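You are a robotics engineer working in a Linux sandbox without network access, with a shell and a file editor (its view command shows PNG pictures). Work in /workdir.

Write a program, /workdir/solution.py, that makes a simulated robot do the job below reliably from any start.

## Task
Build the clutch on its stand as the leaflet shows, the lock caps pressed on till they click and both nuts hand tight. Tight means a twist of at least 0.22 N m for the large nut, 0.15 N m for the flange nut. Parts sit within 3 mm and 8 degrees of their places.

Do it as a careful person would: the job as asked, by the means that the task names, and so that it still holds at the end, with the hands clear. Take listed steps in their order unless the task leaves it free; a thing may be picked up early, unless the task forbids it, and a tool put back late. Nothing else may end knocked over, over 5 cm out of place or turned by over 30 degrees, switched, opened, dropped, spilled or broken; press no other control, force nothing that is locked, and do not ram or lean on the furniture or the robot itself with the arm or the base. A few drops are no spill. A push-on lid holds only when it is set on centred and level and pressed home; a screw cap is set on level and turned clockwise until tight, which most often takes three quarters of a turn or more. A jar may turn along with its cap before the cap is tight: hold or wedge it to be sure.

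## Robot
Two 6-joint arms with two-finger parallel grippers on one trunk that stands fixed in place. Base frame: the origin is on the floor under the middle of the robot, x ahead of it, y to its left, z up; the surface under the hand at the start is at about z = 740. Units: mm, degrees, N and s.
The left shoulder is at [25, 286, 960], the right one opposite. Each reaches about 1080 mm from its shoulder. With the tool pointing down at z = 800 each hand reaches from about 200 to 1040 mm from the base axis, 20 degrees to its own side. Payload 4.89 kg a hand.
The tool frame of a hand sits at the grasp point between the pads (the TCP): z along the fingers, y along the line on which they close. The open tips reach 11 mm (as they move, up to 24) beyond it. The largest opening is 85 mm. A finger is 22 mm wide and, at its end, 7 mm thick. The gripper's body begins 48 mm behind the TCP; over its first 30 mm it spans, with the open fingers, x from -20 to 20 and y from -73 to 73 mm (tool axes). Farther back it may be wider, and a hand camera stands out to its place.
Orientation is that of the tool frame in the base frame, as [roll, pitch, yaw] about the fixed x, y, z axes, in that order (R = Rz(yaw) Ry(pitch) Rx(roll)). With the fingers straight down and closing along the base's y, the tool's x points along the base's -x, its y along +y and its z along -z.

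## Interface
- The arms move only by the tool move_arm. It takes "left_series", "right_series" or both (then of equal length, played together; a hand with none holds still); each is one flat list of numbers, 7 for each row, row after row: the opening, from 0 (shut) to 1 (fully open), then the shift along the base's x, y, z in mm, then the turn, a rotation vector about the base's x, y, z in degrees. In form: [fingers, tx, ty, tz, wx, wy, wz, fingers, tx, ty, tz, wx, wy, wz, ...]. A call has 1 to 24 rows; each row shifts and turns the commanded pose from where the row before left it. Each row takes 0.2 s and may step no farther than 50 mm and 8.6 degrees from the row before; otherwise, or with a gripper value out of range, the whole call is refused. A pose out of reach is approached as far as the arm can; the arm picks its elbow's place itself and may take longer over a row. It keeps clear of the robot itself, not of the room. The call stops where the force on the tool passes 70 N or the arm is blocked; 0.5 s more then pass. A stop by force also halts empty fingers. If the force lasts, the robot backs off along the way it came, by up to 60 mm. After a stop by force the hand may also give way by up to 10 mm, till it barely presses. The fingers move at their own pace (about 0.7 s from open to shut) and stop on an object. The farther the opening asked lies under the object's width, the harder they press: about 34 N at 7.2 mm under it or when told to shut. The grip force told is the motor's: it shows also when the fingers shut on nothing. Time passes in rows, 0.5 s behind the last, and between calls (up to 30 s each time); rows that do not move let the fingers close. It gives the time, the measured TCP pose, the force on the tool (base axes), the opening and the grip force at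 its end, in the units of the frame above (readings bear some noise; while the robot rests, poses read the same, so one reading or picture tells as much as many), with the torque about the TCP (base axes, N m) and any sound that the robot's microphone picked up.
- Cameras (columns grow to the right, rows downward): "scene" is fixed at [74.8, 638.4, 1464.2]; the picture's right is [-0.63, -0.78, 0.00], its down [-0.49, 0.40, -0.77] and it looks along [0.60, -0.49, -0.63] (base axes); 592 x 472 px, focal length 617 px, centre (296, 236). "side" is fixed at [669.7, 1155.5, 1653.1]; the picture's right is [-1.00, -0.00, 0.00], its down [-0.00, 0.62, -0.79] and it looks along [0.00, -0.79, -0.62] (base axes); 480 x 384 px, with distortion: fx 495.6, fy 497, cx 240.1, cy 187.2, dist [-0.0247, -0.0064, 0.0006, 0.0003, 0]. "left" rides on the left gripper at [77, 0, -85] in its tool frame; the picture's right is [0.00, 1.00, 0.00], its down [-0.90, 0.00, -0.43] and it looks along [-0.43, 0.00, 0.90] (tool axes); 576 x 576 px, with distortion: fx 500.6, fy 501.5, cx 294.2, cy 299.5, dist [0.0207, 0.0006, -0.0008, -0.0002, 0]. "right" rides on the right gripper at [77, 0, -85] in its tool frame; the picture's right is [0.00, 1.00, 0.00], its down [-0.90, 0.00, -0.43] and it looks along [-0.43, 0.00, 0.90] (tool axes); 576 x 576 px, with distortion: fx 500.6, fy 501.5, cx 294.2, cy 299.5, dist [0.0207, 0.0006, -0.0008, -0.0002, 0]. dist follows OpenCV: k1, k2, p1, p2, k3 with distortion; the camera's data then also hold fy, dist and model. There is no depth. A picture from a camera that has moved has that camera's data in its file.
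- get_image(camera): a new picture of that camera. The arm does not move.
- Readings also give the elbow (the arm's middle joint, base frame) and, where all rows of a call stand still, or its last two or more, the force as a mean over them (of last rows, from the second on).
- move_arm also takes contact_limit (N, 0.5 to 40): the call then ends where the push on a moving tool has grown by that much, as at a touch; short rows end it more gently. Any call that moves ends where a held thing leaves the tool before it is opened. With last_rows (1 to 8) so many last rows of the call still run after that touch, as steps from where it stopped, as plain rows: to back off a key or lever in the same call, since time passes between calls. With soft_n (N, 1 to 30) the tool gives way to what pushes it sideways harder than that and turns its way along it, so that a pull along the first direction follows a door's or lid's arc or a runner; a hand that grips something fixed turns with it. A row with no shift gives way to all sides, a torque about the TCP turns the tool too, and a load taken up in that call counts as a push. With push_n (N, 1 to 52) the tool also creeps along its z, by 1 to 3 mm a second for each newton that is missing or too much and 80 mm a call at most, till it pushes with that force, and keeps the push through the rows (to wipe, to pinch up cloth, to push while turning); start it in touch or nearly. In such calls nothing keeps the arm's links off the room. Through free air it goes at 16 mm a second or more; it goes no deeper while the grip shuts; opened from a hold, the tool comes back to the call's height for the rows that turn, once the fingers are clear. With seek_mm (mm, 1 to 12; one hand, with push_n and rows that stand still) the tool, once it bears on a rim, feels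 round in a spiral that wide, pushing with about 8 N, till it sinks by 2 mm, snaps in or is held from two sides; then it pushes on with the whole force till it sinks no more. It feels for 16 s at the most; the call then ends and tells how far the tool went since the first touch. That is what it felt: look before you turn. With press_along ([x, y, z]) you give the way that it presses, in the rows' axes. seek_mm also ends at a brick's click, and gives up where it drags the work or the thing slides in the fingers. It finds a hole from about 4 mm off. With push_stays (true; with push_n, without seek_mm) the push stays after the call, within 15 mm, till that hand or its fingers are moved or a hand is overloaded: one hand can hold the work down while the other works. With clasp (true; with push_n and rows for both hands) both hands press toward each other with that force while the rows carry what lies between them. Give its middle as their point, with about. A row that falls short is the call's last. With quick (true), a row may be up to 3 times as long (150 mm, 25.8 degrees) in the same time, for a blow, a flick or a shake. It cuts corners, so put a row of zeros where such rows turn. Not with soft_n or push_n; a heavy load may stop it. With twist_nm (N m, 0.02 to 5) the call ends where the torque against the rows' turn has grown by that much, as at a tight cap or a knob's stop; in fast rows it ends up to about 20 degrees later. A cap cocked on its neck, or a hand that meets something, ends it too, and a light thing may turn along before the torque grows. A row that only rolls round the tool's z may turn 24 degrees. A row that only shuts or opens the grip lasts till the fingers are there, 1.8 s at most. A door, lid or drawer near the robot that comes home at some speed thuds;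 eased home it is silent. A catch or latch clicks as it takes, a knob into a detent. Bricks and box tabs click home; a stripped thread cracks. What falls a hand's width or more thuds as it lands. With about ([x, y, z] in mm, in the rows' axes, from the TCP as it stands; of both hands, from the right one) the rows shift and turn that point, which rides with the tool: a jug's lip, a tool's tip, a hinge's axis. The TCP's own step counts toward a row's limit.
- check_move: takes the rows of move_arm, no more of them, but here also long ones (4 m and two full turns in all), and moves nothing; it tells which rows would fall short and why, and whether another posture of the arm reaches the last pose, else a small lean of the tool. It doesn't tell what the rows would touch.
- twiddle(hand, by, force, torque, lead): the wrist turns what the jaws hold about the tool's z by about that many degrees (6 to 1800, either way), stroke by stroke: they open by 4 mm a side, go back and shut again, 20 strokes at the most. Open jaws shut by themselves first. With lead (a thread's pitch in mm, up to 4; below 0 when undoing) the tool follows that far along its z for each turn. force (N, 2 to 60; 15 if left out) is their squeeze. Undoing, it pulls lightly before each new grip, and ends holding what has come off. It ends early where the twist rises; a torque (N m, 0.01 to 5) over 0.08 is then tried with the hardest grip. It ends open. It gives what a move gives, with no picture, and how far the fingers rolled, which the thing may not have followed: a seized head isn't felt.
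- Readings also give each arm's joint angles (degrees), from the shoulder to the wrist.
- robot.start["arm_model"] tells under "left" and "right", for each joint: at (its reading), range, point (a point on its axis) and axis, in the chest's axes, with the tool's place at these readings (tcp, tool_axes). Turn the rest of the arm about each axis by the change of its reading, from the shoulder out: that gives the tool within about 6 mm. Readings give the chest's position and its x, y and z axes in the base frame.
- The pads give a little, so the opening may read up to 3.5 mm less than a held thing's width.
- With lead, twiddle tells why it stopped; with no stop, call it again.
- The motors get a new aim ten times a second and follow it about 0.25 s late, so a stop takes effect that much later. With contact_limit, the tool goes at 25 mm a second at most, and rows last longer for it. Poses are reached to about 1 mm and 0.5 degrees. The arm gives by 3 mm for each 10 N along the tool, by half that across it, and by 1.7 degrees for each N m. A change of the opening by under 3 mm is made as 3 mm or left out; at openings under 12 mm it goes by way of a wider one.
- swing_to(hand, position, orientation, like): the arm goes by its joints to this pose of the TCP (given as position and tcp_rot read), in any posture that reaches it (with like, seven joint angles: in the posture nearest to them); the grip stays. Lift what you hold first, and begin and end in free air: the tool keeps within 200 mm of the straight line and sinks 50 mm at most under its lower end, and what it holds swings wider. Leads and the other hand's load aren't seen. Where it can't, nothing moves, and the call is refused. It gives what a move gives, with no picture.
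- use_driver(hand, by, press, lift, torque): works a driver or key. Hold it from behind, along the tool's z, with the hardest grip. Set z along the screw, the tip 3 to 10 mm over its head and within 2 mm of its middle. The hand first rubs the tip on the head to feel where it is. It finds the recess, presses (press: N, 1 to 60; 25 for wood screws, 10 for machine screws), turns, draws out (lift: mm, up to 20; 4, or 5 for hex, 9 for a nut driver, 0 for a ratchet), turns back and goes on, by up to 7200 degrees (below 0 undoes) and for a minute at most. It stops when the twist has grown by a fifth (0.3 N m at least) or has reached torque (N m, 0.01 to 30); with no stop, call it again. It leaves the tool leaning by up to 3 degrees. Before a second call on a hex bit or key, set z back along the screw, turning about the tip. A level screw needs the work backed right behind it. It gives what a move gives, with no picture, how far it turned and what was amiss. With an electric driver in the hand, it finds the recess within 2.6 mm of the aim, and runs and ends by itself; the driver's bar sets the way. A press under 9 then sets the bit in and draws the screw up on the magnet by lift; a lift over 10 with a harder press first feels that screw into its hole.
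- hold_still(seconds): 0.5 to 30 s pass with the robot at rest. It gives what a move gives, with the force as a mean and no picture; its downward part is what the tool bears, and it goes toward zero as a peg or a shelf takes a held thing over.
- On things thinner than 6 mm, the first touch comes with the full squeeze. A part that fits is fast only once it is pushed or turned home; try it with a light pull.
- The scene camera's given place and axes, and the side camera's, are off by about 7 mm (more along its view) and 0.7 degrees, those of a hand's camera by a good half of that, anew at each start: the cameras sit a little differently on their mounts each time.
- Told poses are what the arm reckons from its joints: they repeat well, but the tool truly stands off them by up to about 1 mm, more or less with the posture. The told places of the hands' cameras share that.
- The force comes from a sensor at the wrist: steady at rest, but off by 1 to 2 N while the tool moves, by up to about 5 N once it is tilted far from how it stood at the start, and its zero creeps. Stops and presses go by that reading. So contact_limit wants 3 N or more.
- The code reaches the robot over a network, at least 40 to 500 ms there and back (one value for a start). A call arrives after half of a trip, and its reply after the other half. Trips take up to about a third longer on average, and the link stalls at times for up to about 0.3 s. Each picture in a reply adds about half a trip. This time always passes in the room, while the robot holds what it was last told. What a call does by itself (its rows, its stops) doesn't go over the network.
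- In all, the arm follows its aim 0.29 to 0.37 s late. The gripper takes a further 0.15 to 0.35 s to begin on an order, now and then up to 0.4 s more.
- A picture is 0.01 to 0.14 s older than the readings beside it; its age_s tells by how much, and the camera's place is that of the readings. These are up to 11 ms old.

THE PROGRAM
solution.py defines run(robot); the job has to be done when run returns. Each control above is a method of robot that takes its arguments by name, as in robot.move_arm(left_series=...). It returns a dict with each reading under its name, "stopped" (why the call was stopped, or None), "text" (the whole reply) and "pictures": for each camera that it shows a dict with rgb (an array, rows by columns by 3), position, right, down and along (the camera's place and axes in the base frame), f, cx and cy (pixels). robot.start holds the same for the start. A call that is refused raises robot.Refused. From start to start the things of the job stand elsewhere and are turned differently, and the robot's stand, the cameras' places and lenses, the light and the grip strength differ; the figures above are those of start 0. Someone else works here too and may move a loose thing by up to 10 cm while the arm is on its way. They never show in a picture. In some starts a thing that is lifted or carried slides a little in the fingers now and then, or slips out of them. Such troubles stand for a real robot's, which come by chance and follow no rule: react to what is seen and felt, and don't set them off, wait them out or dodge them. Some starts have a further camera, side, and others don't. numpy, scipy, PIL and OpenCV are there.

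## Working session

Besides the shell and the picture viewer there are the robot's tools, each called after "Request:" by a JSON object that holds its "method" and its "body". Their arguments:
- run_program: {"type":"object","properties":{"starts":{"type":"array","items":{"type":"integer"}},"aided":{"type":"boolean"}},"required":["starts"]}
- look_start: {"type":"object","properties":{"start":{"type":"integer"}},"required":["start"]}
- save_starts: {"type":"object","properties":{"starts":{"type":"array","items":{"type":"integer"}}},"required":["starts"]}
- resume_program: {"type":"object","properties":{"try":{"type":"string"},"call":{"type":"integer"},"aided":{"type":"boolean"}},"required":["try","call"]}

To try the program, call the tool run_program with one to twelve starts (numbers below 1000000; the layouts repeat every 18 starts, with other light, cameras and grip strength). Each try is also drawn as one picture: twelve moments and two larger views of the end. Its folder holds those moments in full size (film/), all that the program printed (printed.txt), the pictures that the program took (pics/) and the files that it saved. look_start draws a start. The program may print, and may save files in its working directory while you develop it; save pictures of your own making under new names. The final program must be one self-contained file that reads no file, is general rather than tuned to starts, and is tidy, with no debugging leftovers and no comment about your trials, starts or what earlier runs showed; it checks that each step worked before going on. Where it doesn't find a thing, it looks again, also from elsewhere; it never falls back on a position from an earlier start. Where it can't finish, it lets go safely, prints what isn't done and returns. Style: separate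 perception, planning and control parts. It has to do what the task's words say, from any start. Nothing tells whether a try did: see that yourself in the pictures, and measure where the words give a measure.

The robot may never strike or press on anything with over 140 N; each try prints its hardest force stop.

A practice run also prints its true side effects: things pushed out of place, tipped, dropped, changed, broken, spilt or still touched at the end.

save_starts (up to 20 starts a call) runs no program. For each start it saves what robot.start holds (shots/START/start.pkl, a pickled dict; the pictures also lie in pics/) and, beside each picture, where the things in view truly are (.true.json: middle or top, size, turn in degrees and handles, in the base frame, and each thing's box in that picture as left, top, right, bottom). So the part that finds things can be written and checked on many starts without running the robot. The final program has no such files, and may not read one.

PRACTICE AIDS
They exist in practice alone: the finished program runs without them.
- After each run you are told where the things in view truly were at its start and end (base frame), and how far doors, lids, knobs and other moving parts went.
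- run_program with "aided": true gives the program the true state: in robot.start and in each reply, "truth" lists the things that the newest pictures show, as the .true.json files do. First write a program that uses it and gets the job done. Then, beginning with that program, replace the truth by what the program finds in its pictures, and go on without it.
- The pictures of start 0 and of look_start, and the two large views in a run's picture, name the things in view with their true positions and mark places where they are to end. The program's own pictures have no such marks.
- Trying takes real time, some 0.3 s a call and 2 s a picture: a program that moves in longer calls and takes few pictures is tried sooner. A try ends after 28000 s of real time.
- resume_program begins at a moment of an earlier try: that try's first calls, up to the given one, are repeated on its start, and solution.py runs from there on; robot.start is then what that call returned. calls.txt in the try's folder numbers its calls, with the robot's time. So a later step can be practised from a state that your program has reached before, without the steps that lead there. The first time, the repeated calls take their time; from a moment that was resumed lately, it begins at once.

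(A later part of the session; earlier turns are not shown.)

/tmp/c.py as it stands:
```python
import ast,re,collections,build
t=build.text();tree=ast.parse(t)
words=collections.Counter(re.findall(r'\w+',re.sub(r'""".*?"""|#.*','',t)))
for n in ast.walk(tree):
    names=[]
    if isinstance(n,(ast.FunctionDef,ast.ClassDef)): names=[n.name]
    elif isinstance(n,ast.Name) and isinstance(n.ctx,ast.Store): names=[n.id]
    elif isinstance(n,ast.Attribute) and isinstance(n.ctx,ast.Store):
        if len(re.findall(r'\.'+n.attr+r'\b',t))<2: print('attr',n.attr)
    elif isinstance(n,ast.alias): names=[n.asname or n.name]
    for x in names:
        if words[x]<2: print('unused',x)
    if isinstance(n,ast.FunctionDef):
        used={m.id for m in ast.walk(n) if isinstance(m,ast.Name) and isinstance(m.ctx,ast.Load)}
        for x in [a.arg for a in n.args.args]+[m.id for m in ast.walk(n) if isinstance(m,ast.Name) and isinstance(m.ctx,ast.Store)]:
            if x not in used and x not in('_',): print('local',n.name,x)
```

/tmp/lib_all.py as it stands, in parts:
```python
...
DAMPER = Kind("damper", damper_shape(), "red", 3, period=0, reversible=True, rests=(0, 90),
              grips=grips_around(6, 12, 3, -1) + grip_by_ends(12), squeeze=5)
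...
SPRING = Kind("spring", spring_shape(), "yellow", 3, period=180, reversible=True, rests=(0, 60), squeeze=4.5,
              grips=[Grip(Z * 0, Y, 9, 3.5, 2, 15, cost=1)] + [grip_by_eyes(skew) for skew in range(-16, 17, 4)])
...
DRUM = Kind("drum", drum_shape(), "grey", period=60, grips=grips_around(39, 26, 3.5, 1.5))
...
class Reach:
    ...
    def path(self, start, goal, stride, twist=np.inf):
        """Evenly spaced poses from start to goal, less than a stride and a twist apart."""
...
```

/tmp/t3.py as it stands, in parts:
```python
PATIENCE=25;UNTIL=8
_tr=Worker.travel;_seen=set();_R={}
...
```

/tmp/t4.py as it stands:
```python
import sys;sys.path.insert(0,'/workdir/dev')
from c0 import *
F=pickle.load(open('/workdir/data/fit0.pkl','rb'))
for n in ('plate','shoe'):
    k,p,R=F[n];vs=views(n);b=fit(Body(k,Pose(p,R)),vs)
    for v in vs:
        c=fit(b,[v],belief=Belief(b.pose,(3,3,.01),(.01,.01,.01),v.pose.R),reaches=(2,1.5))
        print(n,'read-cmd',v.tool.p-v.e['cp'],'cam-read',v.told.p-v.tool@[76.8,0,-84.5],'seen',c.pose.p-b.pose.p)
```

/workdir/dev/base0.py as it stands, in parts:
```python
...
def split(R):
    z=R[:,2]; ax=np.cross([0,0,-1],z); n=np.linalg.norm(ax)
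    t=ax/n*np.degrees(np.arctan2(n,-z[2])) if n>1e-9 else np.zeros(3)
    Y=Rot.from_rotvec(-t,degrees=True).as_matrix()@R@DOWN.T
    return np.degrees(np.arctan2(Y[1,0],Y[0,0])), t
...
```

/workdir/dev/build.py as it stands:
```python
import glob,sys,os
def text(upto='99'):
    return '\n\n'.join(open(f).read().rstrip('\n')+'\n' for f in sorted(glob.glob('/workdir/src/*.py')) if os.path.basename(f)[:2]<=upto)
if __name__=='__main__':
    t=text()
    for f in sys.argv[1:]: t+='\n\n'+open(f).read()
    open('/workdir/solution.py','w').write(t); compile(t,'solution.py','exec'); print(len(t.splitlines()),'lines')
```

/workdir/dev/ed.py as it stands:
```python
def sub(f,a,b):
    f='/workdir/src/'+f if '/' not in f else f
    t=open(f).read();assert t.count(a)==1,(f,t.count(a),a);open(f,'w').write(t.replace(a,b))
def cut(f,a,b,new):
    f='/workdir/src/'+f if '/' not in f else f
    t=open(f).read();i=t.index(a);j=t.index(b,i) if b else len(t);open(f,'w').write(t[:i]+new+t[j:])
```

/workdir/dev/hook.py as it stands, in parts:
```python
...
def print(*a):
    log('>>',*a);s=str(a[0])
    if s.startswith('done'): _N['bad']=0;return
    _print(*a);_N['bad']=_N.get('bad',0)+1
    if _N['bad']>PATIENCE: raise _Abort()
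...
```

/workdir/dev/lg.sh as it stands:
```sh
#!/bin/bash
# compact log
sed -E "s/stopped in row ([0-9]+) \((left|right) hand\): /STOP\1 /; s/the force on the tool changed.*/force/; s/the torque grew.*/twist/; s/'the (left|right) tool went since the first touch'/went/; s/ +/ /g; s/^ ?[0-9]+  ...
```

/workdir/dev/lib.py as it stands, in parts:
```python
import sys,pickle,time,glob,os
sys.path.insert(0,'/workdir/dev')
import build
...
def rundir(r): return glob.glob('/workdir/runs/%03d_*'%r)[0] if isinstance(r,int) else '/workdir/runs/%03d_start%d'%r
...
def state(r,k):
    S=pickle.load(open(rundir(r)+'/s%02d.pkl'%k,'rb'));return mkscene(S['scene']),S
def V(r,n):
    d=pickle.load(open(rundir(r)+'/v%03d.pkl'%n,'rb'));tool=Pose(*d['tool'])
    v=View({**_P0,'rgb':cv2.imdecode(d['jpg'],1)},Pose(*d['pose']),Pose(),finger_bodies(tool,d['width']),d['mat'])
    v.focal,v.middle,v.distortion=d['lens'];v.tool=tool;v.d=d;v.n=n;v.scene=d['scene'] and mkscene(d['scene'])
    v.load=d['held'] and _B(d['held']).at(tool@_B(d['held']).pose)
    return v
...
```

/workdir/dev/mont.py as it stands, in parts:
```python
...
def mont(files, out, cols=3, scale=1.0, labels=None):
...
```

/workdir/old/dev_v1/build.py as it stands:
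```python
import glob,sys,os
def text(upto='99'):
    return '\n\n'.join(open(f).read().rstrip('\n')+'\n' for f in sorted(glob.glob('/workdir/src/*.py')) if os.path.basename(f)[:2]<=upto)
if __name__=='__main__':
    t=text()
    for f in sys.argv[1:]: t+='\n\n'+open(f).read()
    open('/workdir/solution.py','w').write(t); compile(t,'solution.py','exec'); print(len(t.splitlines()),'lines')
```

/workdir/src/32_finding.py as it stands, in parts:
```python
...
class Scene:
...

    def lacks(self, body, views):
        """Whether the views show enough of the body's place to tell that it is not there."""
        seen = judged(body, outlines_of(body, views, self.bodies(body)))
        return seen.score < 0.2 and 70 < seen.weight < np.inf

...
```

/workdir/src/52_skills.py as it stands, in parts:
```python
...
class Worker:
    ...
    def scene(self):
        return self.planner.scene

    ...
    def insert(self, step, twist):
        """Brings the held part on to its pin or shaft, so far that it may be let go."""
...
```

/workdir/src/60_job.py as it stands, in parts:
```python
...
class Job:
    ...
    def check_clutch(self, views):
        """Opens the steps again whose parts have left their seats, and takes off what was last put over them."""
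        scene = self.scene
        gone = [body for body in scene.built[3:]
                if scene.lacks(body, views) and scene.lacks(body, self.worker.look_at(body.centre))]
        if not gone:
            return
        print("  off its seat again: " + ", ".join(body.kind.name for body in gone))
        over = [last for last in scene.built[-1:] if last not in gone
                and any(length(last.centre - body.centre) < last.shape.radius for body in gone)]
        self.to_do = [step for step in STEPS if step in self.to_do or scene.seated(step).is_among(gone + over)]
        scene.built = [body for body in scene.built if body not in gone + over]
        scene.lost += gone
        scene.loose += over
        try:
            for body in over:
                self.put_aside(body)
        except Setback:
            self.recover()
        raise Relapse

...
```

```bash
cd /workdir; cat > /tmp/e.py <<'E'
import sys; sys.path.insert(0,'/workdir/dev')
from ed import *
sub('32_finding.py','''    def lacks(self, body, views):
''','''    def uncovered(self):
        """The parts on the plate that are not shut in yet: the dampers by the sprung shoes, or all by the drum."""
        kinds = {body.kind for body in self.built}
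        return [body for body in self.built[3:] if DRUM not in kinds and not (body.kind is DAMPER and SPRING in kinds)]

    def lacks(self, body, views):
''')
sub('60_job.py','for body in scene.built[3:]\n','for body in scene.uncovered()\n')
E
python3 /tmp/e.py; cat src/50_control.py src/52_skills.py; grep -v -E 'move_arm$|get_image$' runs/045_start106/calls.txt | cut -c1-170 | head -20
```

```text
# ======================================================================================
# Control: one arm
# ======================================================================================

ROW_SECONDS, ROWS_IN_A_CALL = 0.2, 24
FINEST_STEPS = np.array([[1.0], [0.5]])     # of a shift and of a turn, in the levelled axes of the scene camera


class Arm:
    """An arm with its hand and camera. `tool` is the measured pose, from which every move is reckoned."""

    def __init__(self, robot, side):
        start = robot.start
        self.robot, self.side = robot, side
        self.reach = Reach(start["arm_model"][side], Pose(start["chest position"], np.array(start["chest axes"]).T))
        self.step_axes = turn(Z * bearing(start["pictures"]["scene"]["along"]))
        self.bias = np.zeros(3)     # of the position readings against the camera's told place
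        self.offset = np.zeros(3)   # of the other arm's reckoning against this one's
        self.mount = Pose()         # from the camera's told pose to its true one
        self.mat = MAT_TINT
        self.opening = FULL_OPENING
        self.heard = []
        self._take(start)
        self.rig = self.tool.inverse() @ told_pose(start["pictures"][side])

    def _take(self, reply):
        position, angles, torque, width = (reply[f"{self.side}_{name}"]
                                           for name in ("position", "tcp_rot", "torque", "grip_width"))
        orientation = Rotation.from_euler("xyz", angles, degrees=True).as_matrix()
        self.tool = Pose(position - self.bias + self.offset, orientation)
        self.torque, self.width = np.array(torque, float), float(width)
        self.stopped = reply.get("stopped") or ""
        if reply.get("heard"):
            self.heard.append(str(reply["heard"]))

    def _send(self, rows, **options):
        """Plays rows of a shift and a turn. Tells whether nothing stopped them."""
        fingers = self.opening / FULL_OPENING
        for first in range(0, len(rows), ROWS_IN_A_CALL):
            series = [float(x) for row in rows[first:first + ROWS_IN_A_CALL] for x in (fingers, *row)]
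            try:
                self._take(self.robot.move_arm(**{f"{self.side}_series": series}, **options))
            except self.robot.Refused as why:
                self.stopped = f"refused: {why}"
            if self.stopped:
                return False
        return True

    @property
    def camera(self):
        """The camera's pose in the tool frame."""
        return self.rig @ self.mount

    def look(self):
        picture = self.robot.get_image(camera=self.side)["pictures"][self.side]
        told = told_pose(picture).moved(self.offset)
        self.tool = told @ self.rig.inverse()
        return View(picture, told, self.mount, finger_bodies(self.tool, self.width), self.mat)

    def learn_rig(self, tools, views):
        """Brings the readings and the camera's told poses to agree, from pairs of them at several yaws."""
        rows = np.vstack([np.hstack([tool.R, np.eye(3)]) for tool in tools] + [0.2 * np.eye(6)[3:]])
        gaps = np.concatenate([view.told.p - tool.p for tool, view in zip(tools, views)] + [np.zeros(3)])
        solved = np.linalg.lstsq(rows, gaps, rcond=None)[0]
        turns = Rotation.from_matrix([tool.R.T @ view.told.R for tool, view in zip(tools, views)])
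        self.rig, self.bias = Pose(solved[:3], turns.mean().as_matrix()), self.bias - solved[3:]

    def _rows(self, start, goal, speed):
        """The rows that lead from start to goal."""
        poses = self.reach.path(start, goal, speed * ROW_SECONDS, 8.1)
        return [np.r_[after.p - before.p, turn_vector(after.R @ before.R.T)] for before, after in zip(poses, poses[1:])]

    def move(self, *goals, speed=200, rest=0, **options):
        """Goes through the goals and stays for `rest` rows. Tells whether nothing stopped the arm."""
        rows = [row for start, goal in zip((self.tool, *goals), goals) for row in self._rows(start, goal, speed)]
        if rows:
            total = np.sum(rows, 0).reshape(2, 3) @ self.step_axes
            rows[-1] += ((np.round(total / FINEST_STEPS) * FINEST_STEPS - total) @ self.step_axes.T).ravel()
        return self._send(rows + [np.zeros(6)] * rest, **options)

    def shift(self, way, **options):
        return self.move(self.tool.moved(way), **options)

    def roll(self, by, step, rest=0, **options):
        """Turns the hand clockwise about its axis, by `step` in each row at most."""
        count = int(np.ceil(abs(by) / step))
        return self._send([np.r_[0, 0, 0, self.tool.axis * by / count]] * count + [np.zeros(6)] * rest, **options)

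    def grip(self, opening):
        self.opening = float(np.clip(opening, 0, FULL_OPENING))
        self.move(rest=2)
# ======================================================================================
# Control: what one arm can do in the scene
# ======================================================================================

class Setback(Exception):
    """Something did not go as planned; it may be tried again."""


class Worker:
    """An arm with its skills. `held` is the part between its fingers, in the tool frame."""

    def __init__(self, arm):
        self.arm, self.planner = arm, Planner(arm.reach)
        self.held, self.grasp, self.held_width = None, None, 0.0

    @property
    def scene(self):
        return self.planner.scene

    @property
    def load(self):
        """The held part in the base frame."""
        return self.held.at(self.arm.tool @ self.held.pose)

    # ---- moving and looking ----------------------------------------------------------

    def check_hold(self):
        closed_up = self.arm.width < max(self.held_width - 2.5, 0.5 * self.held_width)
        if self.held and (closed_up or "held thing left" in self.arm.stopped):
            raise Setback(f"the {self.held.kind.name} has slipped from the fingers")

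    def go(self, *goals, slack=5, **options):
        unhindered = self.arm.move(*goals, **options)
        self.check_hold()
        if not unhindered or length(self.arm.tool.p - goals[-1].p) > slack:
            if unhindered or "blocked" in self.arm.stopped:
                self.planner.barred.append(self.arm.reach.posture(goals[-1] if unhindered else self.arm.tool))
            raise Setback("the arm did not get where it was sent")

    def travel(self, goal, height=TRAVEL_HEIGHT):
        """Goes up, across and down, and comes to rest."""
        start, planner = self.arm.tool, self.planner
        if self.held:
            way = planner.route(start, goal, self.held)
        else:
            way = [planner.lifted(tool, height) for tool in (start, goal)]
        self.go(*way, goal, rest=3)

    def descend_to(self, goal, width, least=0.0, without=None):
        """Travels to a pose among other things, and feels its way where it comes close to them."""
        room = max(least, headroom(self.planner.obstacles(goal.p, without), goal, width, 0, 8) + 8)
        self.travel(goal.moved(Z * room))
        if room:
            self.go(goal, speed=50, rest=1, contact_limit=8)

    def park(self):
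        self.travel(self.planner.parking())

    def look_at(self, point, distance=CLOSE, count=2):
        """Views of the point, from as near to the best vantages as the arm can reach."""
        self.arm.opening = FULL_OPENING
        roll = self.arm.reach.posture(self.arm.tool).roll
        views = []
        for tool in sorted(self.planner.vantages(self.arm.camera, point, distance, count),
                           key=lambda tool: abs(self.arm.reach.posture(tool).roll - roll)):
            try:
                self.travel(tool, LOOK_HEIGHT)
            except Setback:
                if self.arm.stopped:
                    raise
            views.append(self.arm.look())
        return views

    def feel_level(self, stand):
        """The height of the bench as a touch on the tip of the shaft tells it, if that is believable."""
        arm, over = self.arm, stand.pose.p + Z * (STAND.shape.box[1, 2] + tip_reach(0) - TIP_GIVE)
        tool = Pose(over, hand_turn(arm.reach.posture(Pose(over, DOWN)).heading))
        arm.opening = 0
        self.travel(tool.moved(Z * 8), LOOK_HEIGHT)
        arm.move(tool.moved(-Z * 3), speed=10, contact_limit=4)
        arm.move(rest=6, push_n=7)
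        error = arm.tool.p[2] - over[2]
        self.go(tool.moved(Z * 15), speed=50, slack=10)
        return stand.pose.p[2] + error if abs(error) < 3 else None

    # ---- taking and leaving ----------------------------------------------------------

    def take(self, grasp):
        """Closes the fingers on a part, after a last look that it still lies there."""
        arm, part, name = self.arm, grasp.part, grasp.part.kind.name
        arm.opening = grasp.width + grasp.gap
        self.descend_to(grasp.tool @ Pose(-Z * STANDOFF), arm.opening)
        seen = fit(part, [arm.look()], self.scene.bodies(part), Belief(part.pose, (2, 2, 0.01), (0.01, 0.01, 3)))
        if seen.score < min(FAINT, 0.6 * part.score) or length(seen.centre - part.centre) > 2:
            raise Setback(f"the {name} is not where it was")
        goal = seen.pose @ part.pose.inverse() @ grasp.tool
        self.go(goal @ Pose(-Z * (STANDOFF - 5)), speed=25)
        self.planner.failed.append(grasp.tool)
        arm.move(goal, speed=20, contact_limit=7)
        short = (goal.p - arm.tool.p) @ goal.axis
        if short > grasp.spare + 1:
            raise Setback(f"the fingers met something on their way to the {name}")
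        arm.grip(grasp.width - part.kind.squeeze)
        if not max(grasp.width - 3.2, 1) < arm.width < grasp.width + 2.5:
            arm.grip(grasp.width + grasp.gap)
            raise Setback(f"the fingers did not close on the {name}")
        self.planner.failed.pop()
        view = arm.look()
        expected = arm.tool @ grasp.held.pose.moved(arm.tool.local(goal.p) * (1, 0, 1))
        self.held, self.grasp, self.held_width = part.at(arm.tool.inverse() @ expected), grasp, arm.width
        self.measure_hold(view)

    def measure_hold(self, view, carried=False):
        seen = fit_in_hand(self.load, view, self.arm.tool, carried)
        self.held = seen.at(self.arm.tool.inverse() @ seen.pose)

    def lift(self):
        self.scene.forget(self.grasp.part)
        self.scene.suspect.clear()
        self.go(self.arm.tool.moved(Z * 22), speed=25, contact_limit=16)

    def let_go(self):
        """Opens the fingers a little and draws them off the part."""
        arm, part = self.arm, self.held
        arm.grip(max(self.grasp.width, arm.width) + RELEASE_GAP)
        self.held = None
        self.go(arm.tool.moved(30 * Z if arm.tool.tilt > 140 else -retreat(part) * arm.tool.axis), speed=50)

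    def set_down(self, tool):
        """Leaves the held part on the ground; `tool` is the pose in which it touches."""
        self.travel(tool.moved(Z * 22))
        self.arm.move(tool.moved(-Z * 0.5), speed=12, contact_limit=5)
        self.check_hold()
        part = self.load.toppled()
        self.let_go()
        self.scene.refuted.clear()
        self.scene.loose.append(Body(part.kind, part.pose, 1.0))

    # ---- building --------------------------------------------------------------------

    def height_over(self, step):
        return self.load.pose.p[2] - self.scene.seat(step).p[2]

    def lean_to(self, point):
        """Makes up for the arm's coarse steps: leans the hand a little, to bring a small part over the point."""
        tool, foot = self.arm.tool, self.load.pose.p
        if self.held.shape.radius < 14:
            lean = swing(unit(foot - tool.p), unit(foot + flat(point - foot) - tool.p))
            self.go(tool.turned(unit(lean) * min(length(lean), 14 / self.held.shape.radius), tool.p))

    def insert(self, step, twist):
        """Brings the held part on to its pin or shaft, so far that it may be let go."""
        arm = self.arm

        def seat():
            return self.scene.seat(step) @ twist

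        def tool_at(height):
            return (seat() @ self.held.pose.inverse()).moved(Z * height)

        self.descend_to(tool_at(step.lead + 10), self.grasp.width, least=10)
        for _ in range(3):
            view = arm.look()
            self.measure_hold(view, carried=True)
            self.scene.track_clutch([view], [self.load])
            room = headroom(self.planner.obstacles(tool_at(0).p), tool_at(0), self.grasp.width, RELEASE_GAP, 0.6)
            if room > step.slack + 0.5 or not arm.reach.allows(tool_at(0)):
                raise Setback(f"the {step.kind.name} has shifted in the fingers")
            self.go(tool_at(step.lead + 6), speed=25, rest=1)
            self.lean_to(seat().p)
            arm.shift(Z * (max(room, step.thread - 1, 0) - 0.7 - self.height_over(step)), speed=15, contact_limit=6)
            self.check_hold()
            if self.height_over(step) > step.slack and step.lead - room > 3:
                arm.move(rest=4, push_n=10, seek_mm=2.5, press_along=[0, 0, -1])
                self.check_hold()
            if self.height_over(step) <= max(step.slack, room):
                return
            self.go(arm.tool.moved(Z * (step.lead + 10 - self.height_over(step))), speed=25, rest=2, contact_limit=25)
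        raise Setback(f"the {step.kind.name} does not go on")

    def press(self, part, step):
        """Presses a part home with the shut fingers. Tells whether it clicked."""
        arm, point = self.arm, part.pose @ step.press
        outward = unit(flat(point - self.scene.stand.centre))
        tool = min((Pose(point - 1.5 * outward + Z * tip_reach(0), hand_turn(bearing(outward) + quarter))
                    for quarter in (-90, 90)), key=self.planner.strain)
        arm.opening = 0
        self.descend_to(tool.moved(Z * 4), 0, least=10)
        for force in (16, 24, 32) if step.click else (12,):
            arm.move(rest=8, push_n=force)
            if "snap" in " ".join(arm.heard):
                break
        self.go(arm.tool.moved(Z * 30), speed=50, slack=15)
        return "snap" in " ".join(arm.heard)

    def regrip(self):
        """Takes the held nut anew, centred on the shaft, with the wrist wound back. Returns the free hand's torque."""
        arm, nut = self.arm, self.load
        arm.grip(self.grasp.width * 1.16 + 5)
        back = 60 * ((160 - arm.reach.posture(arm.tool).roll) // 60)
        if back > 0:
            arm.roll(-back, 23)
        height = nut.pose.p[2] + self.grasp.held.pose.p[2]
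        arm.move(Pose(flat(self.scene.stand.pose.p) + Z * height, hand_turn(yaw_and_lean(arm.tool)[0])), speed=25)
        self.held = self.grasp.held.moved(Z * (arm.tool.p[2] - height))
        unloaded = arm.torque[2]
        arm.grip(0)
        return unloaded

    def screw(self, step):
        """Runs the held nut down its thread and tightens it. Tells whether it is tight."""
        arm = self.arm
        for _ in range(14):
            stroke, pace = max(15, arm.reach.posture(arm.tool).roll + 155), 15 if self.height_over(step) > 2.5 else 8
            free = arm.roll(stroke, pace, push_n=5, twist_nm=0.6 * step.torque)
            unloaded = self.regrip()
            if not free and self.height_over(step) < 2.5 and self.tighten(step.torque, unloaded):
                return True
        return False

    def tighten(self, torque, unloaded):
        """Turns on in small steps till the nut bears the torque at rest."""
        twists = [0.0]
        for _ in range(50):
            self.arm.roll(1.0, 1.0, rest=2)
            twists.append(self.arm.torque[2] - unloaded)
            if min(twists[-1], np.mean(twists[-2:])) >= torque:
                print(f"  tight at {twists[-1]:.2f} N m")
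                return True
        return False
```

```bash
cd /workdir; cat > /tmp/b.py <<'E'
from lib import *
d=rundir((45,106))
F=sorted(glob.glob(d+'/pics/*.png'),key=lambda f:int(os.path.basename(f).split('_')[0]))
names=[os.path.basename(f)[:-4] for f in F]
print(' '.join(n.replace('_left','L').replace('_right','R') for n in names[95:150]))
E
dev/py /tmp/b.py; grep -c . runs/045_start106/calls.txt; head -12 runs/045_start106/calls.txt
```

```text
368R 374R 376R 379R 381R 384R 388R 392R 399R 401R 404L 406L 408L 412L 416L 425L 427L 429L 432L 434L 438L 445L 447L 451R 453R 455R 459R 463R 469R 471R 473R 476R 478R 482R 486R 493R 495R 502R 504R 506R 508R 510R 514R 518R 525R 527R 534R 536R 538R 540R 543R 547R 556R 558R 560R
681
1 2.8 s move_arm
2 6.4 s move_arm
3 6.7 s get_image
4 12.0 s move_arm
5 12.2 s get_image
6 15.8 s move_arm
7 16.1 s get_image
8 19.7 s move_arm
9 19.9 s get_image
10 22.9 s move_arm
11 23.2 s get_image
12 26.9 s move_arm
```

```bash
cd /workdir; cat > /tmp/b.py <<'E'
from lib import *
d=rundir((45,106))
ns=[404,406,408,412,416,425,427,429,432,434,438,445,447,451,453]
ims=[np.array(Image.open(glob.glob(d+'/pics/%03d_*.png'%n)[0]).convert('RGB').resize((300,300))) for n in ns]
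mont(ims,'/workdir/view/a.png',5,labels=list(map(str,ns)))
E
dev/py /tmp/b.py; sed -n '414,426p' runs/045_start106/calls.txt
```

```text
414 960.2 s move_arm
415 962.3 s move_arm
416 964.2 s move_arm
417 965.9 s move_arm
418 968.3 s move_arm
419 968.5 s get_image
420 973.2 s move_arm
421 973.4 s get_image
422 978.6 s move_arm
423 978.9 s get_image
424 983.5 s move_arm
425 983.8 s get_image
426 993.4 s move_arm
```

View /workdir/view/a.png

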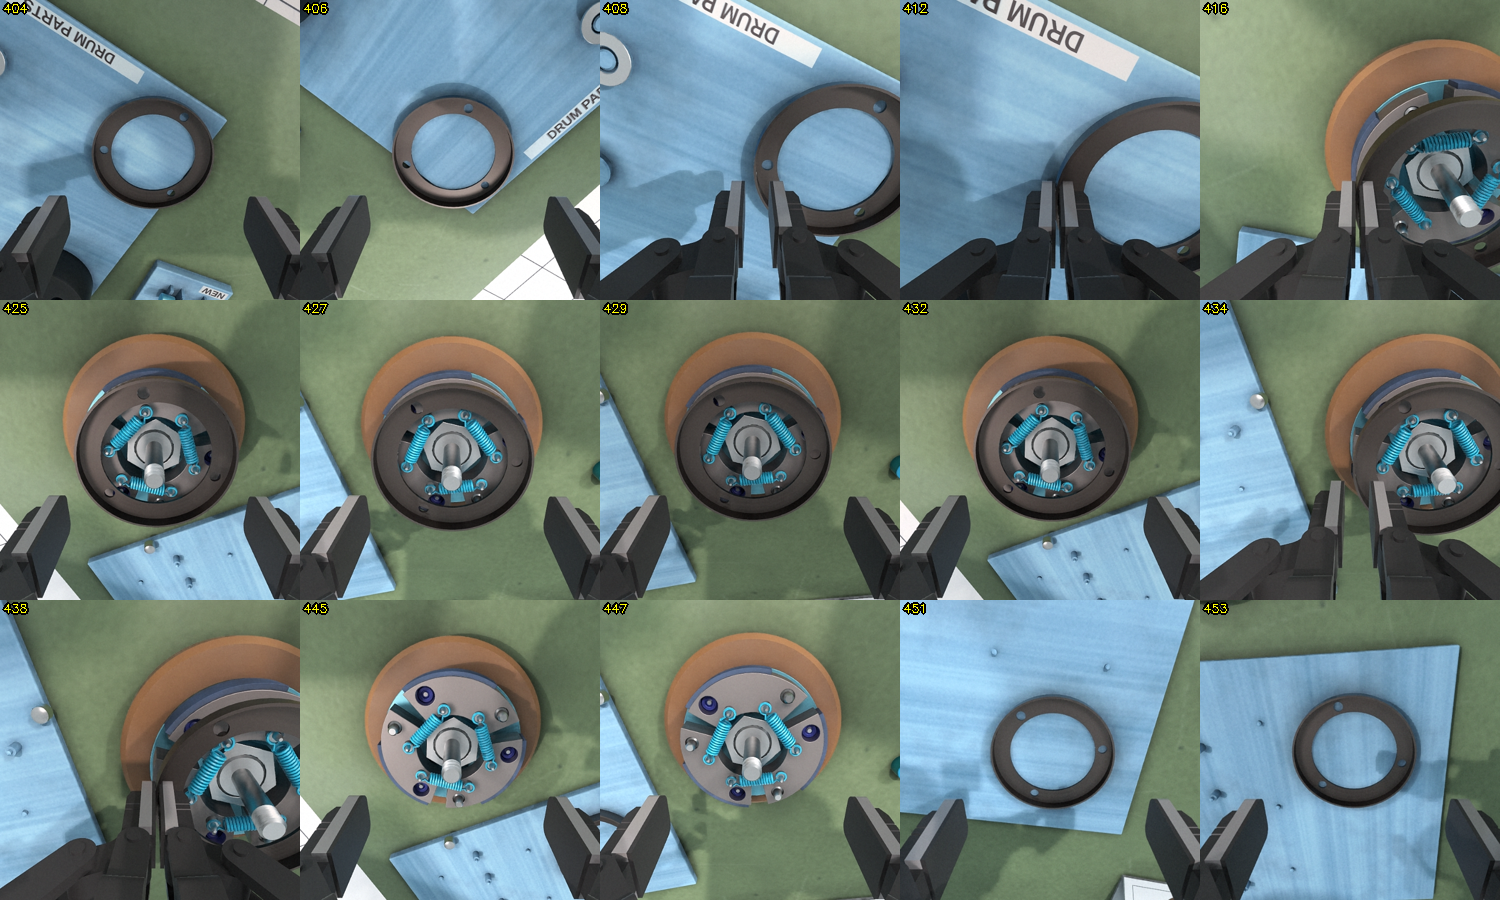

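```bash
cd /workdir; sed 's/UNTIL=8/UNTIL=2/; s/PATIENCE=25/PATIENCE=12/' /tmp/t3.py > /tmp/t4.py; cd dev; python3 build.py hook.py /tmp/t4.py; cat /tmp/t2.py | head -8
```

```text
2452 lines
PATIENCE=9
_tr=Worker.travel;_seen=set();_R={}
def _t2(w,goal,height=TRAVEL_HEIGHT):
    k=len(_N['job'].to_do)
    if w.held and sys._getframe(2).f_code.co_name=='insert' and k not in _seen:
        _seen.add(k);rng=_R.setdefault('r',np.random.default_rng(int(abs(w.arm.mount.p[0])*1e6)))
        if rng.random()<{SHOE:0.8,DAMPER:0.3,SPRING:0.4,CAP:0.4}.get(w.held.kind,0.6):
            a=w.arm;G=[*w.planner.route(a.tool,goal,w.held),goal]
```

Request:
{"method": "run_program", "body": {"starts": [79,84]}}

```text
start 79: the program ran to its end; ended at 398 s after 178 calls; force stops 0; side effects: none; picture: runs/046_start79/film.png
truly, at the start (base frame, mm): clutch stand middle [797.0, 25.0, 787.0], turned 46.0 degrees; drive plate middle [858.0, 240.0, 777.0], turned -92.0 degrees; clutch drum middle [941.0, 388.0, 771.0], turned -4.0 degrees; retaining ring middle [743.0, 465.0, 753.0], turned -49.0 degrees; brass spacer middle [750.0, 210.0, 756.0], turned -92.0 degrees; thick washer middle [678.0, 277.0, 761.0], turned -92.0 degrees; clutch shoe middle [863.0, -160.0, 762.0], turned 139.0 degrees; rubber damper middle [636.0, -258.0, 746.0], turned -111.0 degrees; clutch spring middle [692.0, -422.0, 744.0], turned 1.0 degrees; clutch shoe middle [873.0, -273.0, 762.0], turned -145.0 degrees; rubber damper middle [682.0, -219.0, 755.0], turned -1.0 degrees; clutch spring middle [726.0, -250.0, 753.0], turned -109.0 degrees; clutch shoe middle [869.0, -355.0, 762.0], turned 92.0 degrees; rubber damper middle [912.0, -438.0, 746.0], turned 23.0 degrees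; clutch spring middle [777.0, -408.0, 753.0], turned 113.0 degrees; large nut middle [738.0, 343.0, 754.0], turned 109.0 degrees
truly, at the end (base frame, mm): clutch stand middle [797.0, 24.0, 787.0], turned 46.0 degrees; drive plate middle [797.0, 24.0, 788.0], turned -49.0 degrees; clutch drum middle [941.0, 388.0, 771.0], turned -4.0 degrees; retaining ring middle [743.0, 465.0, 753.0], turned -49.0 degrees; brass spacer middle [750.0, 210.0, 756.0], turned -92.0 degrees; thick washer middle [678.0, 277.0, 761.0], turned -92.0 degrees; clutch shoe middle [863.0, -160.0, 762.0], turned 139.0 degrees; rubber damper middle [636.0, -258.0, 746.0], turned -111.0 degrees; clutch spring middle [692.0, -422.0, 744.0], turned 1.0 degrees; clutch shoe middle [873.0, -273.0, 762.0], turned -145.0 degrees; rubber damper middle [682.0, -219.0, 755.0], turned -1.0 degrees; clutch spring middle [726.0, -250.0, 753.0], turned -109.0 degrees; clutch shoe middle [869.0, -355.0, 762.0], turned 92.0 degrees; rubber damper middle [912.0, -438.0, 746.0], turned 23.0 degrees; clutch spring middle [777.0, -408.0, 753.0], turned 113.0 degrees; large nut middle [797.0, 24.0, 782.0], turned -148.0 degrees
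cannot go on: Unfinished('enough')
not done: damper, damper, damper, shoe, shoe, shoe, spring, spring, spring, retaining ring, lock cap, lock cap, lock cap, spacer, drum, washer, flange nut

start 84: the program ran to its end; ended at 763 s after 299 calls; force stops 0; side effects: none; picture: runs/046_start84/film.png
truly, at the start (base frame, mm): clutch stand middle [652.0, -61.0, 787.0], turned 60.0 degrees; drive plate middle [648.0, 150.0, 777.0], turned -89.0 degrees; clutch drum middle [695.0, 321.0, 770.0], turned 93.0 degrees; retaining ring middle [457.0, 350.0, 754.0], turned 71.0 degrees; brass spacer middle [567.0, 93.0, 756.0], turned -28.0 degrees; thick washer middle [466.0, 179.0, 761.0], turned -89.0 degrees; clutch shoe middle [677.0, -262.0, 762.0], turned -47.0 degrees; rubber damper middle [578.0, -242.0, 755.0], turned -124.0 degrees; clutch spring middle [528.0, -260.0, 753.0], turned -18.0 degrees; clutch shoe middle [444.0, -324.0, 762.0], turned -89.0 degrees; rubber damper middle [445.0, -430.0, 755.0], turned 120.0 degrees; clutch spring middle [720.0, -429.0, 744.0], turned -121.0 degrees; clutch shoe middle [617.0, -549.0, 758.0], turned 39.0 degrees; rubber damper middle [550.0, -512.0, 755.0], turned 55.0 degrees; clutch spring middle [476.0, -252.0, 753.0], turned 58.0 degrees; large nut middle [541.0, 180.0, 754.0], turned -89.0 degrees
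truly, at the end (base frame, mm): clutch stand middle [652.0, -61.0, 787.0], turned 60.0 degrees; drive plate middle [637.0, -29.0, 814.0], turned -123.0 degrees; clutch drum middle [695.0, 321.0, 770.0], turned 93.0 degrees; retaining ring middle [457.0, 350.0, 754.0], turned 71.0 degrees; brass spacer middle [567.0, 93.0, 756.0], turned -28.0 degrees; thick washer middle [466.0, 179.0, 761.0], turned -89.0 degrees; clutch shoe middle [677.0, -262.0, 762.0], turned -47.0 degrees; rubber damper middle [578.0, -242.0, 755.0], turned -124.0 degrees; clutch spring middle [528.0, -260.0, 753.0], turned -18.0 degrees; clutch shoe middle [444.0, -324.0, 762.0], turned -89.0 degrees; rubber damper middle [445.0, -430.0, 755.0], turned 120.0 degrees; clutch spring middle [720.0, -429.0, 744.0], turned -121.0 degrees; clutch shoe middle [617.0, -549.0, 758.0], turned 39.0 degrees; rubber damper middle [550.0, -512.0, 755.0], turned 55.0 degrees; clutch spring middle [476.0, -252.0, 753.0], turned 58.0 degrees; large nut middle [541.0, 180.0, 754.0], turned -89.0 degrees
cannot go on: Unfinished('no drive plate is to be seen')
not done: drive plate, large nut, damper, damper, damper, shoe, shoe, shoe, spring, spring, spring, retaining ring, lock cap, lock cap, lock cap, spacer, drum, washer, flange nut
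```

```bash
cd /workdir; W=130 dev/lg.sh 046_start79 | grep -E 'DROP|>>|take|rec ' | head -20; echo; W=130 dev/lg.sh 046_start84 | grep -E 'DROP|>>|take|rec |track' | head -24; ls runs/046_start84/film; grep -n -B1 -A7 '^PLATE\|^RING\|^DRUM' src/22_parts.py | cut -c1-125
```

```text
140 c62 rec [60, 62] drive plate c(857.9 239.6 778.72) yaw 118.2 tilt 0.0 s 0.71 d [0.04 -0.19 -0.11] gap -3.5
140 c62 take drive plate w 9 gap 10 cost 0.1 spare 3.0 lean 0 yaw 11 held [-0. 43.5 15.39]
155 c70 DROP drive plate [27.14 97.8 117.57]
156 c71 >> the drive plate has slipped from the fingers
168 c77 rec [75, 77] drive plate c(798.6 22.4 792.71) yaw 105.5 tilt 0.0 s 0.00 d [2.6 -2.17 2.59] gap -56.7
185 c85 rec [83, 85] drive plate c(832.1 147.4 761.76) yaw 107.2 tilt 6.8 s 0.68 d [0.14 -0.02 -0.2 ] gap -0.4
185 c85 take drive plate w 9 gap 10 cost 0.7 spare 3.0 lean 7 yaw -60 held [-0. -43.5 15.39]
222 c103 rec [101, 103] drive plate c(796.1 24.9 789.85) yaw 30.4 tilt 0.0 s 0.75 d [0.14 0.28 -0.26] gap -59.6
232 c107 rec [105, 107] large nut c(736.9 343.7 755.31) yaw 19.4 tilt 0.0 s 0.81 d [-0.03 0. -0.13] gap -0.1
232 c107 take large nut w 39 gap 10 cost 0.1 spare 3.5 lean 0 yaw 19 held [0. 0. 20.34]
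378 c170 >> tight at 0.40 N m
389 c176 rec [174, 176] drive plate c(796.4 24.5 789.89) yaw 41.2 tilt 0.0 s 0.71 d [0.13 -0.32 0.04] gap -59.5
389 c176 rec [174, 176] large nut c(796.1 24.6 783.33) yaw 2.2 tilt 0.0 s 0.84 d [-0.08 0.11 -0.79] gap -57.0
389 c176 >> cannot go on: Unfinished('enough')
398 c178 >> not done: damper, damper, damper, shoe, shoe, shoe, spring, spring, spring, retaining ring, lock cap, lock cap, lock c

159 c62 rec [60, 62] drive plate c(647.6 149.0 776.78) yaw 0.9 tilt 0.0 s 0.71 d [0.02 0.1 -0.04] gap -3.6
159 c62 take drive plate w 9 gap 10 cost 0.2 spare 3.0 lean 0 yaw 14 held [0. 43.5 15.39]
178 c70 DROP drive plate [-0.45 -0.16 127.95]
179 c71 >> the drive plate has slipped from the fingers
191 c77 track [-0.04 0.02] 0.00
191 c77 rec [75, 77] drive plate c(651.1 -62.8 794.66) yaw 0.4 tilt 0.0 s 0.13 d [-0.53 -1.07 6.4 ] gap -52.9
757 c297 >> cannot go on: Unfinished('no drive plate is to be seen')
763 c299 >> not done: drive plate, large nut, damper, damper, damper, shoe, shoe, shoe, spring, spring, spring, retaining ring, lo
00_0s.png
01_28s.png
02_61s.png
03_107s.png
04_142s.png
05_191s.png
06_258s.png
07_324s.png
08_404s.png
09_511s.png
10_637s.png
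11_763s.png
139-STAND = Kind("stand", stand_shape(), "blue", period=0)
140:PLATE = Kind("drive plate", plate_shape(), "yellow", period=120,
141-             grips=[Grip(polar(PIVOT_CIRCLE, PIVOT_ANGLE + third, 11), polar(1, PIVOT_ANGLE + third), 9, 6, 3, 0)
142-                    for third in THIRDS])
143-LARGE_NUT = Kind("large nut", Shape(1.5).prism(hexagon(38.8), 0, 10).bore((0, 0, 0), 14.4, 0, 10), "grey",
144-                 period=60, reversible=True, upsets=(90,),
145-                 grips=grips_around(5, 38.8, 2.5, -1, FLATS) + [Grip(Z * 5, Z, 10, -4, -12, 3)])
146-DAMPER = Kind("damper", damper_shape(), "red", 3, period=0, reversible=True, rests=(0, 90),
147-              grips=grips_around(6, 12, 3, -1) + grip_by_ends(12), squeeze=5)
--
151-              grips=[Grip(Z * 0, Y, 9, 3.5, 2, 15, cost=1)] + [grip_by_eyes(skew) for skew in range(-16, 17, 4)])
152:RING = Kind("retaining ring", ring_shape(), "grey", period=120,
153-            grips=[Grip(polar(51, angle, 5), polar(1, angle), 2.5, 1.5, -1, 0, abs(wrap(angle - 60, 120)) / 20)
154-                   for third in THIRDS for angle in (third + 35, third + 60, third + 85)])
155-CAP = Kind("lock cap", cap_shape(), "grey", 3, period=0, rests=(0, 90, 180),
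156-           grips=grips_around(4, 12, 0.3, -0.6) + grip_by_ends(8) + grips_by_brim(12, 8), squeeze=4.3)
157-SPACER = Kind("spacer", Shape().lathe(tube_profile(6.3, 10, 14)), "yellow", period=0, reversible=True,
158-              rests=(0, 90), grips=grips_around(7, 20, 2, -3) + grip_by_ends(14))
159:DRUM = Kind("drum", drum_shape(), "grey", period=60, grips=grips_around(39, 26, 3.5, 1.5))
160-WASHER = Kind("washer", Shape().lathe(tube_profile(6.3, 13, 3)), "grey", period=0, reversible=True,
161-              grips=grips_around(1.5, 26, 3, 0.2), squeeze=4.5)
162-FLANGE_NUT = Kind("flange nut", flange_nut_shape(), "yellow", period=60, rests=(0, 100, 180),
163-                  grips=grips_around(7.5, 18.8, 3.5, -1.5, FLATS) + grip_by_ends(13))
164-PARTS = (DRUM, PLATE, RING, SHOE, LARGE_NUT, SPRING, FLANGE_NUT, WASHER, SPACER, DAMPER, CAP)
165-
166-# The pegs of each board: the part that belongs there, x, y, and the radius and top of each step.
```

```bash
cd /workdir; cat > /tmp/b.py <<'E'
from lib import *
R=(46,84);d=rundir(R)
ns=sorted(int(f[-7:-4]) for f in glob.glob(d+'/v???.pkl'));ns=[n for n in ns if n>=75][:14];print(ns)
ns=ns[:4]+ns[-2:]
mont([np.array(Image.fromarray(V(R,n).rgb).resize((330,330))) for n in ns],'/workdir/view/a.png',3,labels=list(map(str,ns)))
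E
dev/py /tmp/b.py; sed -n 1,148p src/32_finding.py
```

```text
[75, 77, 79, 81, 83, 85, 87, 89, 92, 94, 96, 98, 100, 102]
# ======================================================================================
# Perception: finding the stand, the boards and the parts
# ======================================================================================

# Scores from which a body is kept in mind, believed in, trusted, and taken to be the right way up.
FAINT, LIKELY, SURE, PLAIN = 0.38, 0.46, 0.55, 0.7


def score_of(body):
    return body.score


def ranked(bodies):
    return sorted(bodies, key=score_of, reverse=True)


def best(bodies):
    return max(bodies, key=lambda body: body.evidence)


def overhead(view, level):
    """Points 1 mm apart on a level under the view, as rows and columns, and their pixels."""
    height, width = view.rgb.shape[:2]
    middle = view.on_level(view.middle, level)
    corners = view.on_level([(0, 0), (width, 0), (0, height), (width, height)], level)
    corners = np.clip(corners, middle - 350, middle + 350)
    low, high = np.floor(corners.min(0)), np.floor(corners.max(0))
    points = grid(low, high, 1.0, level).reshape(int(high[0] - low[0]), -1, 3)
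    return points, view.project(points)


@cache
def spot_filter(kind):
    """Gives about 1 on a lone patch with the footprint of the kind, however that is turned."""
    shape = kind.shape
    radius = length(flat(shape.skin - shape.centre)).max()
    size = int(1.15 * radius + 5)
    circles = shape.centre + polar(np.arange(2 * size)[:, None], np.arange(0, 360, 5))
    cover = np.isfinite(shape.span(circles)[1]).mean(1)
    distance = np.hypot(*np.mgrid[-size:size + 1, -size:size + 1])
    inner, outer = cover[np.round(distance).astype(int)], (distance > radius + 1.5) & (distance <= size)
    return np.float32((inner - outer * inner.sum() / outer.sum()) / (inner ** 2).sum())


class Patches:
    """What a view shows, from above, once the known bodies are painted out."""

    def __init__(self, view, level, known):
        self.view = view
        self.points, self.pixels = overhead(view, level)
        self.open = np.pad(np.ones(np.array(view.rgb.shape[:2]) - 2, np.uint8), 1)
        self.masks = {colour: mask * self.open for colour, mask in view.colours.items()}
        for body in [*view.fingers, *known]:
            self.paint_out(body)

    def paint_out(self, body):
        steel = body.shape.skin[:, 2] > {STAND: 21.5, PLATE: 3.5}.get(body.kind, np.inf)
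        for points, colour in ((body.skin, body.kind.colour), (body.skin[steel], "grey")):
            cover, radius = np.zeros_like(self.open), int(2 * self.view.scale(body.centre)) + 1
            for u, v in np.unique(np.int32(self.view.project(points)), axis=0):
                cv2.circle(cover, (int(u), int(v)), radius, 1, -1)
            for name in colour.split() or self.masks:
                self.masks[name][cover > 0] = 0

    def spots(self, kind):
        """Places that look like the kind, each with a measure of that."""
        mask = np.float32(sample(mask_of(self.masks, kind.colour), self.pixels, cv2.INTER_NEAREST))
        likeness = cv2.filter2D(mask, -1, spot_filter(kind), borderType=cv2.BORDER_CONSTANT)
        likeness = cv2.GaussianBlur(likeness, (0, 0), 1)
        peaks = (likeness > 0.3) & (likeness == ndimage.maximum_filter(likeness, int(kind.shape.radius) + 3))
        return zip(likeness[peaks], self.points[peaks])


def ways_to_lie(kind, rest):
    """The orientations in which the kind looks different when it lies in one of its rests."""
    period = kind.period if rest % 180 == 0 else 180 if kind.reversible and rest == 90 else 360
    step = np.clip(400 / kind.shape.radius, 7.5, 15 if kind.period else 30)
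    return [turn(Z * yaw) @ turn(unit(kind.tips_about) * rest) for yaw in np.arange(0, max(period, 1), step)]


def find_stand(view, level):
    """The stand, if the view shows it."""
    spots = sorted(Patches(view, level + 20, []).spots(STAND), key=lambda spot: -spot[0])
    for _, point in spots[:3]:
        guess = slide(Body(STAND, Pose(point - 20 * Z)), view, 30)
        stand = fit(guess, [view], belief=Belief(guess.pose, (20, 20, 10), (1, 1, 1)), reaches=(12, 8, 5, 3, 2, 1.5))
        if stand.score > FAINT:
            return stand.at(Pose(stand.pose.p))
    return None


def fit_level(body, views, others=(), spread=(10, 3), reaches=(12, 8, 5, 3, 2, 1.5)):
    """Fits a body that stands on the bench; `spread` is the doubt of its place and yaw."""
    belief = Belief(body.pose, (spread[0], spread[0], 0.01), (0.003, 0.003, spread[1]))
    return fit(body, views, others, belief, reaches)


def fit_in_hand(body, view, tool, carried):
    """Fits a held part. One view tells little of a small one's distance and tilt: they stay unless it has slid."""
    large = body.shape.radius > 30
    reaches = (10, 6, 4, 2.5, 1.5) if large else (4, 2.5, 1.5)
    kept = Belief(body.pose, (1.5, 0.3, 1 if large else 0.01), (2, 2, 2) if large else (0.01, 0.01, 2), tool.R)
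    seen = fit(body, [view], (), kept, reaches)
    if carried:
        guesses = [body.pose.turned(tool.R[:, 1] * pitch, tool @ (Z * 20)).moved(-Z * sunk)
                   for sunk in (0, 2, 4, 7) for pitch in (0, -10, 10)]
        loose = Belief(body.pose, (1, 0.3, 5), (4, 10, 4) if large else (0.01, 2, 2), tool.R)
        slid = max((fit(body.at(guess), [view], (), loose, reaches) for guess in guesses), key=score_of)
        if slid.score > seen.score + (0.1 if length(seen.centre - body.centre) < 0.8 else -0.03):
            seen = slid
    return seen if seen.score > 0.3 else body


def is_end_for_end(cap, views, others):
    """Whether the cap's hole, which shows dark, is at the other end than its pose says."""
    vote = 0.0
    for view in views:
        facing = cap.pose.axis @ unit(view.pose.p - cap.centre)
        face = cap.pose @ polar(np.c_[[0, 1, 2, 4.7]], np.arange(0, 360, 30), (facing > 0) * CAP.shape.box[1, 2])
        if abs(facing) > 0.18 and view.shows(face[2], others).all():
            light = sample(view.rgb, view.project(face)).mean(2)
            vote += facing * (0.55 - light[:3].min() / np.median(light[3]))
    return vote > 0


def find_board(view, level):
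    """The rough pose of the largest board in the view."""
    points, pixels = overhead(view, level + 9)
    wood = sample(np.pad(view.colours["wood"][1:-1, 1:-1], 1), pixels, cv2.INTER_NEAREST)
    labels, count = ndimage.label(cv2.morphologyEx(wood, cv2.MORPH_OPEN, np.ones((9, 9))))
    if not count:
        return None
    patch = points[labels == 1 + np.argmax(np.bincount(labels.ravel())[1:])]
    middle = flat(patch.min(0) + patch.max(0)) / 2 + Z * level
    guess = max((slide(Body(BOARDS[0], upright(middle, yaw)), view, 50) for yaw in np.arange(-30, 31, 1.5)),
                key=score_of)
    board = fit_level(guess, [view])
    return board if board.score > 0.25 else None


class Scene:
    """What is known to stand on the bench: the stand with what is built on it, the boards, and loose parts."""

    def __init__(self, stand):
        self.level = stand.pose.p[2]
        self.built, self.boards, self.loose = [stand], [], []
        self.refuted = []   # parts that a close look did not bear out
        self.suspect = []   # parts that there was no way to take
```

View /workdir/view/a.png

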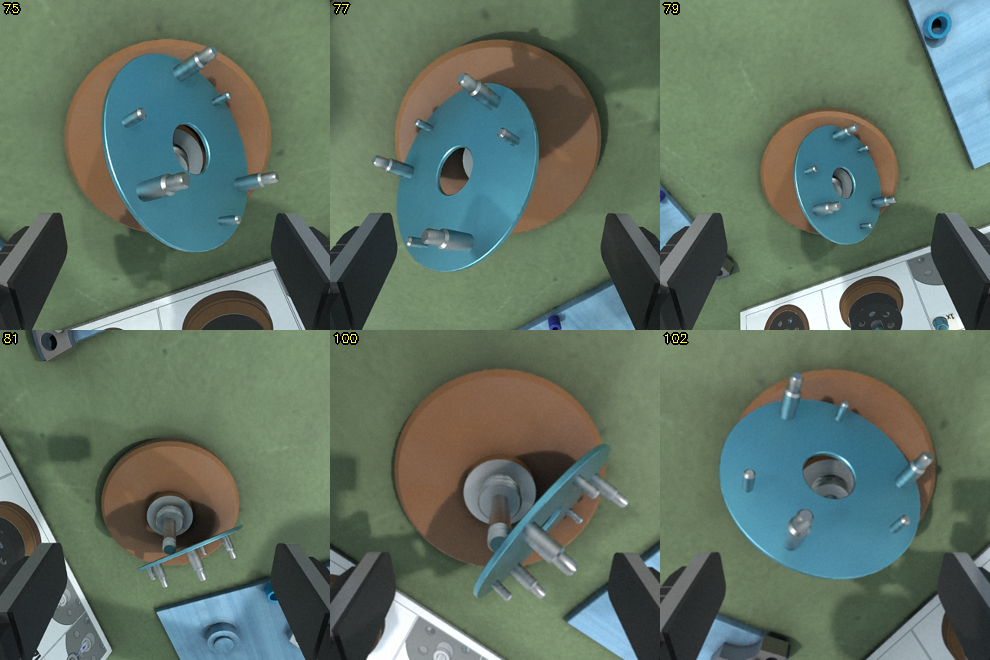

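```bash
cd /workdir; L=$(ls runs/0{27,28,30,32,33,35,38,40,45}_*/printed.txt 2>/dev/null); echo $L | wc -w; cat $L | grep slipped | sort | uniq -c; cd dev; python3 build.py; cd ..; awk 'length>120' solution.py; dev/py /tmp/c.py; grep -n -i -E 'pickle|open\(|RESUME|UNTIL|PATIENCE|truth|trial|earlier|debug|todo\b|\btry [0-9]|start [0-9]|runs? (showed|[0-9])' solution.py; grep -n 'print(' solution.py | cut -c1-130; cat src/00_head.py
cat > /tmp/a.py <<'E'
from lib import *
R=(38,75)
for k in (2,5,8,9,12,16,17,18):
    sc,S=state(R,k);print(k,[b.kind.name[:6] for b in sc.uncovered()])
E
dev/py /tmp/a.py
```

```text
73
      2   the damper has slipped from the fingers
      3   the drum has slipped from the fingers
      1   the flange nut has slipped from the fingers
      1   the large nut has slipped from the fingers
     13   the lock cap has slipped from the fingers
      2   the retaining ring has slipped from the fingers
     17   the shoe has slipped from the fingers
      6   the spring has slipped from the fingers
      1   the washer has slipped from the fingers
2334 lines
unused __matmul__
2037:                print(f"  tight at {twists[-1]:.2f} N m")
2071:            print(f"cannot go on: {why!r}")
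2075:        print("not done: " + ", ".join(step.kind.name for step in self.to_do) if self.to_do else "the clutch is built")
2204:                    print(f"done: {self.to_do.pop(0).kind.name}")
2214:        print("  off its seat again: " + ", ".join(body.kind.name for body in gone))
2237:                print(f"  laying the {part.kind.name} down anew")
2296:                print(f"  {why}")
2310:                    print(f"  the {step.kind.name} does not sit right")
"""Builds the centrifugal clutch on its stand in the order of the leaflet.

Parts of this file: geometry, models of the parts, perception, planning, control, and the job.
Lengths are in mm, angles in degrees, forces in N.
"""
from contextlib import suppress
from dataclasses import dataclass, field, replace
from functools import cache, cached_property
from itertools import chain, combinations, islice, product

import cv2
import numpy as np
from scipy import ndimage
from scipy.optimize import least_squares, linprog
from scipy.spatial.transform import Rotation
2 []
5 ['damper', 'damper', 'damper']
8 ['damper', 'damper', 'damper', 'shoe', 'shoe', 'shoe']
9 ['shoe', 'shoe', 'shoe', 'spring']
12 ['shoe', 'shoe', 'shoe', 'spring', 'spring', 'spring', 'retain']
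16 ['shoe', 'shoe', 'shoe', 'spring', 'spring', 'spring', 'retain', 'lock c', 'lock c', 'lock c', 'spacer']
17 []
18 []
```

```bash
cd /workdir; wc -l solution.py; tail -3 solution.py; grep -c 'uncovered' solution.py; ls runs | tail -3; cp solution.py old/solution_047.py; md5sum solution.py
```

```text
2334 solution.py

def run(robot):
    Job(robot).run()
2
045_start99
046_start79
046_start84
f1b489a539a4c8ca95c31825f33207c5  solution.py
```

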